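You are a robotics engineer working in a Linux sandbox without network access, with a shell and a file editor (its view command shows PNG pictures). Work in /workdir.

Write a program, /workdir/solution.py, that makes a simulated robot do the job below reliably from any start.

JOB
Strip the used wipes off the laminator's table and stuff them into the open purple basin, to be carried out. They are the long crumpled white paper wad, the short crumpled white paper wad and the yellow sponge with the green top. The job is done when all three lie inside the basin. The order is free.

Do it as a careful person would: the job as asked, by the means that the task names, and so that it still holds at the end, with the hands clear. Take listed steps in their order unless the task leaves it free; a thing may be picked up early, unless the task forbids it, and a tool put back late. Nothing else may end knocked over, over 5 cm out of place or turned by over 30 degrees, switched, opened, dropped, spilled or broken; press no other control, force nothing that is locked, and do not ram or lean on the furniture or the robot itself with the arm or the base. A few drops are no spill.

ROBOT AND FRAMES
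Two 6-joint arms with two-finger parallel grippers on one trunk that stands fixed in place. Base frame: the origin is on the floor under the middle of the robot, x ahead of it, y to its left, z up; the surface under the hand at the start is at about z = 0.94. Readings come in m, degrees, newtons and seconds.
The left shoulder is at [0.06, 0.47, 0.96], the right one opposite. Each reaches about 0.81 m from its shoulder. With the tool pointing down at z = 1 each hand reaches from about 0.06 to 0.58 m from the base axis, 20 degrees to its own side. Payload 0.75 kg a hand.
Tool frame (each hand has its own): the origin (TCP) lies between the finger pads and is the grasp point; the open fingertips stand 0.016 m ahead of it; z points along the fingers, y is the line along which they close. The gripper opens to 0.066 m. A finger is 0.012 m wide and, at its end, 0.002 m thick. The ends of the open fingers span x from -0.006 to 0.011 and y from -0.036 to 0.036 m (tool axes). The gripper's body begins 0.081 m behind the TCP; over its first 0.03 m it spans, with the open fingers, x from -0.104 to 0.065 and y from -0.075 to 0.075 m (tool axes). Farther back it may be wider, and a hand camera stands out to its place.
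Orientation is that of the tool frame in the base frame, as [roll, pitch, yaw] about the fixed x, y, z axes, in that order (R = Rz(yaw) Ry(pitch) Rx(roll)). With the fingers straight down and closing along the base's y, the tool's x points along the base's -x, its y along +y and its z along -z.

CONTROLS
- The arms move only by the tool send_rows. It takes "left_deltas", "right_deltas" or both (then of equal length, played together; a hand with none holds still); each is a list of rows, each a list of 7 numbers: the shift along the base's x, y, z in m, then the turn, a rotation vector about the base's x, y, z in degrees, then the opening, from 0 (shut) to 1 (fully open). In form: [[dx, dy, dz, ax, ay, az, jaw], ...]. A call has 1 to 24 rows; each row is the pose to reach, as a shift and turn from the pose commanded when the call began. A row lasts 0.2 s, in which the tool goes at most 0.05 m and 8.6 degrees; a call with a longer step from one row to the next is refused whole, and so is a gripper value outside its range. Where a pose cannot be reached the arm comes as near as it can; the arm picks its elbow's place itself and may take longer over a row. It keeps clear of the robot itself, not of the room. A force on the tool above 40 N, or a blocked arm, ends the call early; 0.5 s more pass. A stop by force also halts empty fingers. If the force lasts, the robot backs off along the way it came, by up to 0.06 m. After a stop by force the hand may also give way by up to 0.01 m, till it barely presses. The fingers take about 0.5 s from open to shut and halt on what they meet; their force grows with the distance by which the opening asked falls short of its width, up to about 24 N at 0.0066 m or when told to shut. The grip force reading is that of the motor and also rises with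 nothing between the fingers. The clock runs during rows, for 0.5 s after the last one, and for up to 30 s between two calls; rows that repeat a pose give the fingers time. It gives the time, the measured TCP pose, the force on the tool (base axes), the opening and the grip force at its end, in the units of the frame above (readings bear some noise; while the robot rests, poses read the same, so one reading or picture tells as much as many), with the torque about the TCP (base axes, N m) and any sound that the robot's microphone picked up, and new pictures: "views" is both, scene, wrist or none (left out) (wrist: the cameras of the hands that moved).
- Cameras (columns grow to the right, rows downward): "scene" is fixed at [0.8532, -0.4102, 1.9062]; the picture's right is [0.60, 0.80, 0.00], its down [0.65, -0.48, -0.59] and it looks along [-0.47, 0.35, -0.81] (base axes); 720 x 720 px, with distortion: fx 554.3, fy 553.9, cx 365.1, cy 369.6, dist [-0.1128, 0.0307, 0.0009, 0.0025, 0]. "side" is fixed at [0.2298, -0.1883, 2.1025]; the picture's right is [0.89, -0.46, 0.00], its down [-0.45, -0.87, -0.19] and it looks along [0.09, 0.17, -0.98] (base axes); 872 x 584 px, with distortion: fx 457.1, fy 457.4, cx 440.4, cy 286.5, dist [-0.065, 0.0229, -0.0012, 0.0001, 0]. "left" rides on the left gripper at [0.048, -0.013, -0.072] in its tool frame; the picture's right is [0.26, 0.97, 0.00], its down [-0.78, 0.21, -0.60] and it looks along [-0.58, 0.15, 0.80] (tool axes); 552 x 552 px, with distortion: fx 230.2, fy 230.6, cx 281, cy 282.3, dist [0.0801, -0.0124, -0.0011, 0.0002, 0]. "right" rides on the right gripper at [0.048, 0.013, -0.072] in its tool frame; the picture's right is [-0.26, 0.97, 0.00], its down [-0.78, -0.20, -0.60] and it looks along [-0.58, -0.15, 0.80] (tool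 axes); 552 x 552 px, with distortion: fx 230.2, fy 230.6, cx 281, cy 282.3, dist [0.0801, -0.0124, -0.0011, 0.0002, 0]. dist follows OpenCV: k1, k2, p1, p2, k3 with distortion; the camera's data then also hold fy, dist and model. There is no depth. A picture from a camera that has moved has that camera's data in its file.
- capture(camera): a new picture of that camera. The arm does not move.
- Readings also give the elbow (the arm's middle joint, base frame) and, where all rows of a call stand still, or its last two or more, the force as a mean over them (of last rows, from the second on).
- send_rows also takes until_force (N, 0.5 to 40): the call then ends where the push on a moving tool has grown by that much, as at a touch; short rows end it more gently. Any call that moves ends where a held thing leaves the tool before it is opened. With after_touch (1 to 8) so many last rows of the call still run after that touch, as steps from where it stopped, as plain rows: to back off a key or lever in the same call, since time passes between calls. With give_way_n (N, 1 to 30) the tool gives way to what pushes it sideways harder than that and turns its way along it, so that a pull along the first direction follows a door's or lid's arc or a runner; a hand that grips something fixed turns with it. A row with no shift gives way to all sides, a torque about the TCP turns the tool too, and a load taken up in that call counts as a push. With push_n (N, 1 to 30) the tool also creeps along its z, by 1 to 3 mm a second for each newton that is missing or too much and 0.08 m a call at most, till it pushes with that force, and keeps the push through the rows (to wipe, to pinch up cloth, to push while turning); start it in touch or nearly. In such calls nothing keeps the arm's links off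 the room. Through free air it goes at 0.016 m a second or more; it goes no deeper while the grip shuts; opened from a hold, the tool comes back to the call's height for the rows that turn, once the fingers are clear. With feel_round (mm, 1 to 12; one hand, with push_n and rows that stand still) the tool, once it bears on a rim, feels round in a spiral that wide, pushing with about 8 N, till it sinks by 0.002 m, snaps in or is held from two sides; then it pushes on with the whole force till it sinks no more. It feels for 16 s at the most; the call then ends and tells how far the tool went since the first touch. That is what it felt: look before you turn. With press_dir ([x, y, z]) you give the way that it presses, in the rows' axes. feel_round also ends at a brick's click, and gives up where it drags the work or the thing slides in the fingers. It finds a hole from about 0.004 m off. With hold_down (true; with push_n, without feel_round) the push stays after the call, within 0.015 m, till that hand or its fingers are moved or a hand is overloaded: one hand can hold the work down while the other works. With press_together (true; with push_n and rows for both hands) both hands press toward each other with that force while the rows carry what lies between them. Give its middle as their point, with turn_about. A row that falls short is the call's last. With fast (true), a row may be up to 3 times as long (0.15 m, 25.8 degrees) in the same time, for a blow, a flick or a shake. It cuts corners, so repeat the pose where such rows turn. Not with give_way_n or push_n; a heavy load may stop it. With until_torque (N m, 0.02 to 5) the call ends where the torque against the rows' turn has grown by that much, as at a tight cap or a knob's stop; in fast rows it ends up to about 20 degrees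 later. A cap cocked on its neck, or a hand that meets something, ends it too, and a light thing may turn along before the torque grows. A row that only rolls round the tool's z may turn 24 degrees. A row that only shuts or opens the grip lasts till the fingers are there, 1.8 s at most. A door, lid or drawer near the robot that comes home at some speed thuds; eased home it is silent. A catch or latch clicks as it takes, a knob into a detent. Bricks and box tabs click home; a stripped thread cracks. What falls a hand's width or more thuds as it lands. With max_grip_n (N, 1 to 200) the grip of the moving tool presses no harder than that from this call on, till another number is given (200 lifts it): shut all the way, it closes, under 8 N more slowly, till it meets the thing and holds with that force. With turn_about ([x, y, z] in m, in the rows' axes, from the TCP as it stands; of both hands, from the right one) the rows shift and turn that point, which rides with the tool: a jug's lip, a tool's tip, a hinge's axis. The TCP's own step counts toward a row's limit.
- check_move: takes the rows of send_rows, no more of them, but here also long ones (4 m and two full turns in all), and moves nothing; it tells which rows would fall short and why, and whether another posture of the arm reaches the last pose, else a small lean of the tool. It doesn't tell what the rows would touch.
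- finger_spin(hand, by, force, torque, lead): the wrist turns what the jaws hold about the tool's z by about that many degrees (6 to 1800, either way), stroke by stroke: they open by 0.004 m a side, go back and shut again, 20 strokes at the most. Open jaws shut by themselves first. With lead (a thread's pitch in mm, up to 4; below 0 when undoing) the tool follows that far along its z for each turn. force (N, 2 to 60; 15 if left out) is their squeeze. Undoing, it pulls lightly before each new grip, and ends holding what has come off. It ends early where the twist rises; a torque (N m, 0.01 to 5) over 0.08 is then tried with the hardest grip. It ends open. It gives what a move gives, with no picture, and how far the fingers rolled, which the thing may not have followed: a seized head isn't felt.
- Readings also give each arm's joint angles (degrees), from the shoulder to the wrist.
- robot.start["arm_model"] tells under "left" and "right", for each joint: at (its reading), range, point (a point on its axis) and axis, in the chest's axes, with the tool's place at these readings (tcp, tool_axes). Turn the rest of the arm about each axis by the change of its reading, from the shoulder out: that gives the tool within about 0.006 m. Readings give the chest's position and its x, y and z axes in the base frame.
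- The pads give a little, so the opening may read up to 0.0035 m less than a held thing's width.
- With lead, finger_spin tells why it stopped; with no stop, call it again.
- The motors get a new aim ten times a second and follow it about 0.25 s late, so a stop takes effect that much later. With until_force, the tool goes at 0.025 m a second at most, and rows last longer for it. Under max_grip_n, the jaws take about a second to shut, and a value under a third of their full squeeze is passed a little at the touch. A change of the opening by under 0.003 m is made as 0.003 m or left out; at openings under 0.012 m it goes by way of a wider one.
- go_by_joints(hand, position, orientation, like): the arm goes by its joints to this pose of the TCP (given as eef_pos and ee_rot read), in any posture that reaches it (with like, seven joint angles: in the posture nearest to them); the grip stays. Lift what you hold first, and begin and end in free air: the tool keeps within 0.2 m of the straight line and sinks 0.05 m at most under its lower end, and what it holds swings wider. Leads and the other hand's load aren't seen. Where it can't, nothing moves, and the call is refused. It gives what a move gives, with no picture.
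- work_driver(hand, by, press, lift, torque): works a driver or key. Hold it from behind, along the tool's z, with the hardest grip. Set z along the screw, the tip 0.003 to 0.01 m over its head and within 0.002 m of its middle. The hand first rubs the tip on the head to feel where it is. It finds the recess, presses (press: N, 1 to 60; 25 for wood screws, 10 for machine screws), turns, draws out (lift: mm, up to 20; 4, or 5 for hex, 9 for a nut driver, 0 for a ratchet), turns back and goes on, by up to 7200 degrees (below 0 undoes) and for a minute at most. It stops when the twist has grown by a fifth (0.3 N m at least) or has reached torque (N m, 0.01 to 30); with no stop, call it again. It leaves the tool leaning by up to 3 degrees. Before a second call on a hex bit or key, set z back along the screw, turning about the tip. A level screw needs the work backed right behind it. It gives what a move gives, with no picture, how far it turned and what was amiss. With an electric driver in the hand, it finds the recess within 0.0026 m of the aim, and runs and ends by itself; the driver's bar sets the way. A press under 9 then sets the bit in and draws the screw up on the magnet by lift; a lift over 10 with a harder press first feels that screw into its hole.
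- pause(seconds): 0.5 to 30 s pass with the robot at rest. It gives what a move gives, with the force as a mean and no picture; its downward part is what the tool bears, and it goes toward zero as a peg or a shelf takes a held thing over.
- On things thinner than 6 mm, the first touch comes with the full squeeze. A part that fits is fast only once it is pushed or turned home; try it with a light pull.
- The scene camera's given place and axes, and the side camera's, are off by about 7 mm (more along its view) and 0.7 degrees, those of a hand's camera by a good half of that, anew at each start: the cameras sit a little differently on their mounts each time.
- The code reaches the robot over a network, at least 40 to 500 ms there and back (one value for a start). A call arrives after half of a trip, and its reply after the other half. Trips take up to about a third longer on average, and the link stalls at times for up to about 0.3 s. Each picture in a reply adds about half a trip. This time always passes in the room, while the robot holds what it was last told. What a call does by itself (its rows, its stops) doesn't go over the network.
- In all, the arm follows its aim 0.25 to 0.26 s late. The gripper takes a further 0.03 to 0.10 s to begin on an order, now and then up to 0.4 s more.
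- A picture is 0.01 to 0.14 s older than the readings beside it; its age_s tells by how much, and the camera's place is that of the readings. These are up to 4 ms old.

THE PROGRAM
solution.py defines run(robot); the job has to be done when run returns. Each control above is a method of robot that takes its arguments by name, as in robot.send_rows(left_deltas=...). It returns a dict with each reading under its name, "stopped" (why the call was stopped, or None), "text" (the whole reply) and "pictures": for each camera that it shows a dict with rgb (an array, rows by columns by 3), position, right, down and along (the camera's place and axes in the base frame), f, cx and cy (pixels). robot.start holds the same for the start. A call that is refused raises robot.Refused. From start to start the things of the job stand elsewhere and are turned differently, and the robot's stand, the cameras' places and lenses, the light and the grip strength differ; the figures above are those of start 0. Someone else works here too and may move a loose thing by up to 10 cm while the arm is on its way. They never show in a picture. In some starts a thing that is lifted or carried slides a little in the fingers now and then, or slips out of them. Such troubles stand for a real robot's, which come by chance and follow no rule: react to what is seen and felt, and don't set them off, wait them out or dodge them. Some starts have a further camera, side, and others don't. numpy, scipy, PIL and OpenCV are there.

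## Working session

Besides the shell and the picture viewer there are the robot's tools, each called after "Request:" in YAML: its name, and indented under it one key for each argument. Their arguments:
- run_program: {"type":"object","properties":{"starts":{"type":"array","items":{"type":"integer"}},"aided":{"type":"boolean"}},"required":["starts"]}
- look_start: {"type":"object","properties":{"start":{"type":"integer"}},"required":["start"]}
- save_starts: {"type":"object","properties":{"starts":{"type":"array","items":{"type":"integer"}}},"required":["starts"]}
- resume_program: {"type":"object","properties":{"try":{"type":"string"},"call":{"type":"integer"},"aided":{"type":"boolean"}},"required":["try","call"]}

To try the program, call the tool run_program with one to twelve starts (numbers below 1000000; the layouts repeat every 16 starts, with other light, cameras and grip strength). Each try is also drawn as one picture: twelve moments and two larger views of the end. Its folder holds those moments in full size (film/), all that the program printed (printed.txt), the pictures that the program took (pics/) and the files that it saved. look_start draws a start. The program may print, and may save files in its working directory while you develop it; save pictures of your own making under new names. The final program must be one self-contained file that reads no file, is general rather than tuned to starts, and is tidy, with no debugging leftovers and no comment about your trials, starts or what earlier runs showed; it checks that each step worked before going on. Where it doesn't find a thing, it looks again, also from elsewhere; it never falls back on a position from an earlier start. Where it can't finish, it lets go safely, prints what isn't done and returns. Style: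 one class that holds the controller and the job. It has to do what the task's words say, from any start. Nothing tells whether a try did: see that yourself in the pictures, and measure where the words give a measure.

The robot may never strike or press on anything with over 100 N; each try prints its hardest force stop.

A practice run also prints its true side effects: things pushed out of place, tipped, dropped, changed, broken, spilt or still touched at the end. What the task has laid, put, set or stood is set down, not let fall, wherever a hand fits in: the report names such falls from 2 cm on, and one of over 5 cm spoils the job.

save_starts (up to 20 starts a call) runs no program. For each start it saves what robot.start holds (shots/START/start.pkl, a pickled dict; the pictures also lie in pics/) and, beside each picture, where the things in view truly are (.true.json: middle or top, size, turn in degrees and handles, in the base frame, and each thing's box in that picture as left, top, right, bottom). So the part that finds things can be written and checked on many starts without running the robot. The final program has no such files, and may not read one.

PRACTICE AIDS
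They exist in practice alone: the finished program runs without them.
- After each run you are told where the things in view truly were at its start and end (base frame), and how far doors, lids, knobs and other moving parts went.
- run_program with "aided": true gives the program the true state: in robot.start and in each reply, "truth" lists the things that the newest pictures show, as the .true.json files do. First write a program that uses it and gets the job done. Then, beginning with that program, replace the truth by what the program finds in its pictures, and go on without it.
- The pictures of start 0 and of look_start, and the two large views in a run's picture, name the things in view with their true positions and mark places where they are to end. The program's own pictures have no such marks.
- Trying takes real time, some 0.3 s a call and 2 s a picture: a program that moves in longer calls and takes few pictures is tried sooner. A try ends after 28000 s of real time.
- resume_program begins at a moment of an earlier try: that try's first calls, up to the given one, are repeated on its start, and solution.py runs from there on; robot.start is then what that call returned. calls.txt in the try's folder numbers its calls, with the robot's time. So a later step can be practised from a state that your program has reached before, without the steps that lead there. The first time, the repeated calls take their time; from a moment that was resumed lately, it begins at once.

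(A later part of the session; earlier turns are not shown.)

```bash
cd /workdir && sed -n 510,690p dev/core.py; cat mk.sh; cat dev/tail.py
```

```text
        """What one picture shows of the named wipes. A part of one wad doesn't count as the other."""
        colours = {WIPES[name].colour for name in names}
        found = [wipe for name, kind in WIPES.items() if kind.colour in colours and name not in self.stowed
                 for wipe in self.spot(view, name, near)]
        kept = []
        for wipe in sorted(found, key=lambda wipe: -wipe.score * (2 if wipe.name in names else 1)):
            if all(np.linalg.norm(wipe_balls(other)[:, :2] - wipe.centre[:2], axis=1).min() > 0.03 for other in kept):
                kept.append(wipe)
        return [wipe for wipe in kept if wipe.name in names]

    def see_pile(self, views):
        """The y at which the pile of sheets before the left arm begins: where no view sees through to the dark mat."""
        xs, ys = np.arange(0.3, 0.86, 0.01), np.arange(0.28, 0.8, 0.01)
        columns = np.stack([grid(xs, ys, z) for z in np.linspace(TABLE + 0.015, PILE_TOP - 0.025, 12)])
        free, solid = np.zeros(columns.shape[1:3], bool), 0
        for view in views:
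            hidden = self.covered(view)
            mat = sample(view, view.red, grid(xs[15:], np.arange(0.1, 0.42, 0.01), TABLE), hidden)
            if np.isfinite(mat).sum() > 50:
                above = sample(view, blur(view.red, 1.5), columns, hidden) - np.nanpercentile(mat, 40)
                free |= (above < 0.35).any(0)
                solid = solid + (above >= 0.35).sum(0)
        taken = (~free & (solid >= 3)).astype(np.uint8)
        count, labels, stats, _ = cv2.connectedComponentsWithStats(taken, connectivity=4)
        if count < 2 or stats[1:, 4].max() < 30:
            return None
        pile = labels == 1 + stats[1:, 4].argmax()
        return np.percentile(ys[pile.argmax(1)[pile.any(1)]], 25)

    def note_wipes(self, views):
        """Keeps the likeliest place of each wipe that is still out; cameras that agree bear each other out."""
        names = [name for name in WIPES if name not in self.stowed]
        sightings = [wipe for view in views for wipe in self.see_wipes(view, names)]
        for wipe in self.wipes.values():
            wipe.trust *= 0.8
        for wipe in sightings:
            alike = [other for other in sightings
                     if other.name == wipe.name and np.linalg.norm(other.centre - wipe.centre) < 0.05]
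            scores = [other.score for other in alike]
            doubts = sum(np.linalg.norm(place - wipe.centre) < 0.05 for name, place in self.decoys if name == wipe.name)
            doubts += wipe.centre[1] > self.pile[1]
            trust = (sum(scores) + wipe.score) / 2 * wipe.credit * 0.5 ** doubts
            if trust > (self.wipes[wipe.name].trust if wipe.name in self.wipes else 0.1):
                centre = np.average([other.centre for other in alike], 0, scores)
                self.wipes[wipe.name] = changed(wipe, centre=centre, trust=trust)

    def forget(self, name):
        """Drops a wipe's place, and doubts what is seen there from now on."""
        self.decoys.append((name, self.wipes.pop(name).centre))

    def note_basin(self, views=None, tolerance=0.03):
        """Finds the basin with the fixed cameras, or follows it; tells whether it stands somewhere new."""
        seen = [basin for basin in map(self.see_basin, views or map(self.capture, self.fixed)) if basin is not None]
        if seen:
            foot = np.average([basin.foot for basin in seen], 0, [basin.weight ** 2 for basin in seen])
            if self.basin is None or np.linalg.norm(foot - self.basin) > tolerance:
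                self.basin = foot
                return True
        if self.basin is None:
            raise RuntimeError("the basin is not in sight")
        return False

    def look_round(self, *more):
        views = [self.capture(name) for name in self.fixed]
        self.note_basin(views)
        if not self.pile_seen and (side := self.see_pile(views + list(more))) is not None:
            self.pile[1], self.pile_seen = side, True
        self.note_wipes(views + list(more))

    # Planning

    def search(self, cost, middle, spread, rounds=24, count=120):
        """Cross-entropy search for the cheapest choice; gives it and its cost."""
        best = middle = np.array(middle, float)
        scatter = np.diag(np.square(spread))
        for _ in range(rounds):
            choices = self.random.multivariate_normal(middle, scatter, count)
            choices[0] = best
            costs = cost(choices)
            elite = choices[np.argsort(costs)[:count // 7]]
            scatter = 0.55 * scatter + 0.45 * (elite - middle).T @ (elite - middle) / len(elite)
            best, middle = elite[0], elite.mean(0)
        return best, costs.min()

    def gaps(self, hand, joints, without=None):
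        """For each ball of the arm and its load: the gap to basin and pile, to the table and to the loose wipes."""
        centres, radii = body(hand, joints, self.arms[hand].load)
        local = centres - self.basin
        section = np.stack([np.hypot(local[..., 0], local[..., 1]), local[..., 2]], -1)
        mouth = (MOUTH_RADIUS, RIM_HEIGHT)
        basin = np.minimum(segment_distance(section, (FLOOR_RADIUS, 0.0), mouth),
                           segment_distance(section, mouth, (RIM_RADIUS, RIM_HEIGHT)))
        outside = (centres - [*self.pile, PILE_TOP]) * [-1, -1, 1]
        pile = np.linalg.norm(np.maximum(outside, 0), axis=-1) + np.minimum(outside.max(-1), 0)
        balls = np.concatenate([self.filling + [*self.basin, 0]]
                               + [wipe_balls(wipe) for name, wipe in self.wipes.items() if name != without])
        loose, low = np.ones(basin.shape), local[..., 2] < 0.11
        if len(balls) and low.any():
            loose[low] = (cdist(centres[low], balls[:, :3]) - balls[:, 3]).min(-1)
        return Record(walls=np.minimum(basin, pile) - radii, table=local[..., 2] - radii, loose=loose - radii,
                      section=section)

    def plan_grasp(self, hand, wipe):
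        """How best to take a wipe: square across it, near its middle, within reach and clear of everything else."""
        heights = np.linspace(0, HOVER_HEIGHT, 6)
        slack = WIPES[wipe.name].slack

        def postures(choices):
            return inverse(hand, *grasp_pose(wipe, choices[:, None], heights))

        def cost(choices):
            along, spin, pitch, roll = choices.T
            joints = postures(choices)
            gaps = self.gaps(hand, joints, wipe.name)
            near = (3 * squeeze(gaps.walls, MARGIN) + squeeze(gaps.loose, 0.02)
                    + squeeze(gaps.table[..., FINGER_BALLS:], 0.02))
            stiffness = 4 if wipe.boxy else 1
            return ((near + strain(joints)).max(-1) + 0.05 * joints[:, 0, 5] ** 2
                    + 1.5 * (along * np.cos(spin) / slack + 0.2) ** 2 + 3 * (along / slack) ** 6
                    + 2 * (pitch - 0.35) ** 2 + 30 * np.maximum(np.abs(pitch) - 0.8, 0) ** 2
                    + stiffness * (8 * roll ** 2 + 20 * skew(choices) ** 2)
                    + 200 * np.maximum(np.abs(roll) - 0.55, 0) ** 2)

        choice, price = min((self.search(cost, [0, spin, 0.3, 0], [slack / 3, 0.1, 0.3, 0.2]) for spin in (0, np.pi)),
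                            key=lambda result: result[1])
        joints = postures(choice[None])
        usable = joints[..., 2].min() > JOINT_LOW[2] - 0.05 and self.gaps(hand, joints).walls.min() > 0.002
        return choice, price if usable else np.inf

    def plan_draw(self, hand):
        """The longest free shift of the gripped wipe over the table toward the side that the hand leans from."""
        tcp, axes = self.pose(hand)
        shifts = np.linspace(0, 0.09, 10)[:, None] * -np.sign(axes[2, 1]) * axes[:, 1] * [1, 1, 0]
        joints = inverse(hand, tcp + shifts, axes)
        gaps = self.gaps(hand, joints)
        room = np.minimum(gaps.walls, gaps.loose).min(-1)
        free = (room > min(room[0] - 0.003, 0.015)) & (strain(joints) < strain(joints[0]) + 0.5)
        steps = int(np.cumprod(free & (tcp[0] + shifts[:, 0] > 0.35)).sum())
        return shifts[steps - 1] if steps > 3 else None

    def plan_release(self, hand, room):
        """The posture in which to let go: the load low in the basin and the hand well clear of the rim."""
        held = len(self.arms[hand].load)
        way = self.basin - SHOULDERS[hand]
        heading = np.arctan2(way[1], way[0])

        def postures(choices):
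            axes = (attitude(heading, choices[:, 3], choices[:, 4]) @ turn(2, choices[:, 5]))[:, None]
            return inverse(hand, self.basin + choices[:, None, :3] - np.array([[0], [0.04]]) * axes[..., 2], axes)

        def cost(choices):
            joints = postures(choices)
            gaps = self.gaps(hand, joints)
            radius, height = np.moveaxis(gaps.section[:, 0, -held:], -1, 0)
            wall = FLOOR_RADIUS + (MOUTH_RADIUS - FLOOR_RADIUS) * np.minimum(height / RIM_HEIGHT, 1)
            under = np.minimum(gaps.table[:, 0] - FLOOR_HEIGHT, gaps.loose[:, 0]) - (room - 0.008)
            return (strain(joints).max(-1) + 3 * squeeze(gaps.walls[..., :-held], MARGIN).max(-1)
                    + 3 * squeeze(wall - radius - self.arms[hand].load[:, 3], 0.02) + 2 * squeeze(under, 0.012)
                    + 35 * height.mean(-1) + 25 * under[:, -held:].min(-1) + 0.3 * choices[:, 5] ** 2)

        choice, _ = min((self.search(cost, [0, 0, 0.1, 0.6, 0, spin], [0.04, 0.04, 0.03, 0.15, 0.15, 0.4], 30)
                         for spin in (-0.6, 0, 0.6)), key=lambda result: result[1])
        joints = postures(choice[None])[0, 0]
        gaps = self.gaps(hand, joints)
        if gaps.walls[:-held].min() < 0.005 or gaps.section[-held:, 0].max() > MOUTH_RADIUS:
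            raise RuntimeError("the hand can't reach into the basin")
        return joints

    def plan_route(self, hand, goal):
        """A smooth curve of postures from where the arm is to a goal, above the basin's rim as far as can be."""
        ends = np.array([self.joints(hand), goal])

        def curve(choices, count):
            t = np.linspace(0, 1, count)[:, None]
            return (ends[0] + t * (ends[1] - ends[0])
                    + 3 * t * (1 - t) * ((1 - t) * choices[:, None, :6] + t * choices[:, None, 6:]))

        def cost(choices):
            joints = curve(choices, 22)
            gaps = self.gaps(hand, joints)
            near = 3 * squeeze(gaps.walls, MARGIN) + squeeze(gaps.loose, 0.012) + squeeze(gaps.table, 0.02)
#!/bin/sh
cd /workdir && (cat dev/core.py; sed "s/@DRILL@/$1/" dev/tail.py) > solution.py && python3 -c "import solution" && rm -rf __pycache__


# ---- development logging (not part of the final program)
import pickle, time, traceback, sys
np.set_printoptions(precision=3, suppress=True, linewidth=220)
class Spy:
    def __init__(s, robot):
        s.r = robot; s.start = robot.start; s.Refused = robot.Refused; s.log = []; s.n = 0; s.truth = {}; s.clock = 0
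        s.f = open('dbg.txt', 'w'); s.keep('start', {}, robot.start)
    def say(s, *a):
        print(f'[{s.n:3d} {s.clock:5.1f}]', *a, file=s.f, flush=True)
    def keep(s, name, k, r):
        s.clock = r.get('clock', s.clock)
        s.log.append((s.n, name, k, {a: b for a, b in r.items() if a != 'pictures'}))
        for t in r.get('truth') or []:
            n = {'sponge': 'sponge', 'purple plastic basin': 'basin'}.get(t['name'])
            if t['name'] == 'crumpled paper wad': n = 'long wad' if max(t['size']) > .18 else 'short wad'
            if n:
                t = dict(t); t['n'] = s.n
                if n == 'sponge' and 'corners' in t:
                    c = np.array(t['corners']); a = c[1] - c[0]; b = c[2] - c[1]
                    if np.linalg.norm(a[:2]) < np.linalg.norm(b[:2]): a = b
                    t['yaw'] = np.degrees(np.arctan2(a[1], a[0]))
                s.truth[n] = t
        if r.get('stopped'): s.say('STOP', r['stopped'], r.get('left_wrist_force'), r.get('right_wrist_force'))
        for line in r.get('text', '').split('\n'):
            if any(w in line.lower() for w in ('sound', 'thud', 'heard', 'reach')): s.say('TEXT', line[:200])
    def __getattr__(s, name):
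        def call(**k):
            try: r = getattr(s.r, name)(**k)
            except s.Refused as e: s.say('REFUSED', name, e); raise
            s.n += 1; s.keep(name, k, r); return r
        return call
def mm(v): return np.round(np.array(v) * 1000).astype(int)
class Dev(WipeClearer):
    def say(s, *a): s.robot.say(*a)
    def err(s, w):
        t = s.robot.truth.get(w.name)
        return '' if t is None else f"err {mm(w.centre - t['centre'])} {np.degrees(half_turns(w.yaw - np.radians(t.get('yaw') or 0))):.0f}"
    def see_basin(s, v):
        b = super().see_basin(v); t = s.robot.truth.get('basin')
        if b is None: s.say('basin', v.name, None)
        elif v.name in SHOULDERS or s.basin is None: s.say('basin', v.name, b.foot, 'lean', np.degrees(b.lean).round(1), f'w {b.weight:.2f}', '' if t is None else f"err {mm(b.foot - [*t['centre'][:2], .94])}")
        return b
    def note_basin(s, *a, **k):
        b = s.basin; r = super().note_basin(*a, **k)
        if r and b is not None: s.say('BASIN MOVED', b, s.basin)
        return r
    def measure_lens(s, v):
        r = super().measure_lens(v); s.say('lens', v.name, None if r is None else (r * 1000).round(1)); return r
    def note_wipes(s, v):
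        super().note_wipes(v); s.say('wipes', *[f"{n} {w.centre[:2]} {np.degrees(w.yaw):.0f} t{w.trust:.2f} {s.err(w)};" for n, w in s.wipes.items()], 'pile', s.pile)
    def sight(s, v, w, *a):
        r = super().sight(v, w, *a)
        s.say('sight', r.name, r.centre, f'{np.degrees(r.yaw):.0f} c{r.contrast:.2f} sh{r.share:.2f} h{r.size[2]}', s.err(r), 'in tool', mm((r.centre - v.tcp) @ v.tool)); return r
    def see_filling(s, v):
        r = super().see_filling(v); s.say('filled', {k: round(x * 1e4) for k, x in s.filled.items()}, len(s.filling)); return r
    def line_up(s, h, w):
        w, c = super().line_up(h, w); s.say('grasp', h, mm(c[0]), np.degrees(c[1:]).round()); return w, c
    def follow(s, h, path, pace=0.028, look=False):
        n = s.robot.n; r = super().follow(h, path, pace, look)
        if VERBOSE: s.say('  move', h, s.pose(h)[0], 'off', mm(s.pose(h)[0] - forward(h, path[-1])[0]), np.degrees(s.joints(h) - path[-1]).round(1), 'el', int(np.degrees(path[:, 2].min())), 'F', int(np.linalg.norm(s.reply[h + '_wrist_force'])))
        return r
    def held(s, h, tag):
        if 'truth' not in s.robot.start: return
        s.robot.capture(camera=h); tcp, axes = s.pose(h); t = s.robot.truth.get(s.name); b = s.robot.truth['basin']
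        s.say(tag, s.name, 'true', t['centre'], 'yaw', t.get('yaw'), 'tilt', t.get('tilt'), t.get('foot_top_z'), 'in tool', mm((t['centre'] - tcp) @ axes), 'model', '' if s.arms[h].load is None else mm(s.arms[h].load[:, :3].mean(0)), 'basin', b['centre'][:2], b.get('yaw'))
    def set_jaws(s, h, o):
        k = getattr(s, 'fresh', True); s.fresh = False
        if k: s.held(h, 'before jaws')
        super().set_jaws(h, o); s.say('jaws', o, s.reply[h + '_opening'], s.reply[h + '_grip_force'])
        if k: s.held(h, 'after jaws')
    def let_go(s, h): s.fresh = True; super().let_go(h); s.fresh = True
    def plan_release(s, h, *a):
        s.held(h, 'gate'); q = super().plan_release(h, *a); g = s.gaps(h, q); k = len(s.arms[h].load)
        s.say('release', 'o', s.reply[h + '_opening'], 'low', mm(g.table[-k:].min()), 'mid', mm(g.table[-k:].mean()), 'hand', mm(g.walls[:-k].min()), 'load', mm(g.walls[-k:].min())); return q
    def clear(s, name):
        s.name = name; s.say('=====', name)
        try: return super().clear(name)
        finally: s.say('stowed', s.stowed)
class Drill(Dev):
    """rehearsal of the recovery: no side camera, wrong first estimates, a drop on the way"""
    def __init__(s, robot):
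        super().__init__(robot)
        s.rng = np.random.default_rng(int(abs(sum(robot.start['pictures']['scene']['position'])) * 1e6))
        if 'noside' in DRILL: s.fixed = ['scene']
        s.dropped = []; s.shifted = set(); s.routes = 0
    def note_wipes(s, v):
        super().note_wipes([x for x in v if x.name in SHOULDERS] if 'blind' in DRILL else v)
    def pick(s, h, w):
        if 'shift' in DRILL and w.name not in s.shifted:
            s.shifted.add(w.name); a = s.rng.uniform(0, 6.28); d = s.rng.uniform(.05, .1) * np.array([np.cos(a), np.sin(a), 0])
            old = w.centre; w.centre = old + d
            if not np.isfinite(s.plan_grasp(h, w)[1]): w.centre = old - d
            if not np.isfinite(s.plan_grasp(h, w)[1]): w.centre = old
            s.say('DRILL shift', mm(w.centre - old))
        super().pick(h, w); s.routes = 0; s.drop_at = 0
    def follow(s, h, path, pace=0.028, look=False):
        if 'drop' in DRILL and s.arms[h].load is not None and len(path) == 60 and s.dropped.count(s.name) < 2:
            s.routes += 1
            if s.routes > s.drop_at:
                s.dropped.append(s.name); k = int(s.rng.uniform(10, 45) if s.drop_at == 0 else s.rng.uniform(3, 25))
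                super().follow(h, path[:k], pace)
                WipeClearer.set_jaws(s, h, 1); WipeClearer.set_jaws(s, h, 0)
                s.robot.capture(camera='side'); s.say('DRILL drop', s.name, 'from', s.pose(h)[0], 'to', {a: b for a, b in s.robot.truth[s.name].items() if a in ('centre', 'yaw', 'tilt', 'n')}, 'basin', s.robot.truth['basin']['centre'])
                if not s.holding(h):
                    s.arms[h].load = None; raise RuntimeError('it slipped out of the fingers')
                path = path[k:]
        return super().follow(h, path, pace, look)
DRILL = "@DRILL@"
VERBOSE = True
def run(robot):
    spy = Spy(robot); t0 = time.process_time()
    import builtins
    globals()['print'] = lambda *a, **k: (builtins.print(*a, **k), None if 'file' in k else spy.say('PRINT', *a))[0]
    try: Drill(spy).work()
    except Exception: spy.say(traceback.format_exc()); raise
    finally:
        spy.say('cpu', round(time.process_time() - t0)); pickle.dump(spy.log, open('log.pkl', 'wb'))
```

```bash
cd /workdir && ./mk.sh "noside drop shift" && tail -15 solution.py | head -5
```

```text
                s.robot.capture(camera='side'); s.say('DRILL drop', s.name, 'from', s.pose(h)[0], 'to', {a: b for a, b in s.robot.truth[s.name].items() if a in ('centre', 'yaw', 'tilt', 'n')}, 'basin', s.robot.truth['basin']['centre'])
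                if not s.holding(h):
                    s.arms[h].load = None; raise RuntimeError('it slipped out of the fingers')
                path = path[k:]
        return super().follow(h, path, pace, look)
```

Request:
run_program:
  starts: [14,13]
  aided: true

```text
start 14: the program ran to its end; ended at 368 s after 204 calls; force stops 0; side effects: none; picture: runs/020_start14/film.png
truly, at the start (base frame, m): crumpled paper wad middle [0.406, 0.288, 0.961], turned 179.0 degrees; purple plastic basin middle [0.489, 0.032, 1.003], turned 169.0 degrees; crumpled paper wad middle [0.728, 0.347, 0.962], turned 154.0 degrees; sponge middle [0.437, -0.306, 0.956]; paper slip middle [0.409, 0.638, 0.94], its own corners [[0.404, 0.658, 0.94], [0.404, 0.618, 0.94], [0.415, 0.618, 0.94], [0.415, 0.658, 0.94]], 100% lying open; emergency stop middle [0.432, 0.799, 0.969], slid to 0.0 (shut 0.0, open 0.007); black foam pad middle [0.675, -0.49, 0.951]
truly, at the end (base frame, m): crumpled paper wad middle [0.454, -0.029, 0.965], turned -65.0 degrees; purple plastic basin middle [0.489, 0.032, 1.003], turned 169.0 degrees; crumpled paper wad middle [0.488, 0.089, 0.966], turned -180.0 degrees; sponge middle [0.552, -0.007, 0.96]; paper slip middle [0.409, 0.638, 0.94], its own corners [[0.404, 0.658, 0.94], [0.404, 0.618, 0.94], [0.415, 0.618, 0.94], [0.415, 0.658, 0.94]], 100% lying open; emergency stop middle [0.432, 0.799, 0.969], slid to 0.0 (shut 0.0, open 0.007); black foam pad middle [0.675, -0.49, 0.951]
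truly, parts that move: emergency stop slides from 0 (shut) to 7 (open) mm: 0 at the start, 0 to 0 on the way, 0 at the end; conveyor belt slides from -3 (shut) to 3 (open) mm: -0 at the start, -0 to -0 on the way, 0 at the end
Moving the long wad broke off: it slipped out of the fingers
Moving the short wad broke off: it slipped out of the fingers
Moving the short wad broke off: it slipped out of the fingers
Moving the sponge broke off: it slipped out of the fingers
Moving the sponge broke off: it slipped out of the fingers
All three wipes lie in the basin.

start 13: the program ran to its end; ended at 397 s after 259 calls; force stops 0; side effects: none; picture: runs/020_start13/film.png
truly, at the start (base frame, m): crumpled paper wad middle [0.411, 0.307, 0.961], turned 148.0 degrees; purple plastic basin middle [0.535, -0.003, 1.003], turned -90.0 degrees; crumpled paper wad middle [0.635, 0.367, 0.962], turned -109.0 degrees; sponge middle [0.446, -0.28, 0.956]; paper slip middle [0.409, 0.638, 0.94], its own corners [[0.404, 0.658, 0.94], [0.404, 0.618, 0.94], [0.415, 0.618, 0.94], [0.415, 0.658, 0.94]], 100% lying open; emergency stop middle [0.432, 0.799, 0.969], slid to 0.0 (shut 0.0, open 0.007); black foam pad middle [0.675, -0.49, 0.951]
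truly, at the end (base frame, m): crumpled paper wad middle [0.503, -0.061, 0.965], turned 135.0 degrees; purple plastic basin middle [0.535, -0.003, 1.003], turned -90.0 degrees; crumpled paper wad middle [0.572, -0.001, 0.966], turned 94.0 degrees; sponge middle [0.504, 0.062, 0.978]; black foam pad middle [0.675, -0.49, 0.951]
truly, parts that move: emergency stop slides from 0 (shut) to 7 (open) mm: 0 at the start, 0 to 0 on the way, 0 at the end; conveyor belt slides from -3 (shut) to 3 (open) mm: 0 at the start, 0 to 0 on the way, 0 at the end
Moving the long wad broke off: it slipped out of the fingers
Moving the long wad broke off: it slipped out of the fingers
Moving the short wad broke off: it slipped out of the fingers
Moving the short wad broke off: it slipped out of the fingers
Moving the sponge broke off: it slipped out of the fingers
Moving the sponge broke off: it slipped out of the fingers
All three wipes lie in the basin.
```

```bash
cd /workdir && cp dev/core.py solution.py && python3 -c "import solution" && rm -rf __pycache__ && md5sum solution.py && awk 'length>120' solution.py | wc -l && grep -n -i -E "truth|open\(|pickle|trial|start [0-9]|debug" solution.py; python3 -m pyflakes solution.py 2>&1 | head
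```

```text
a63c11cbcda256f1540228b92aa10d7a  solution.py
0
python3.13: No module named pyflakes
```

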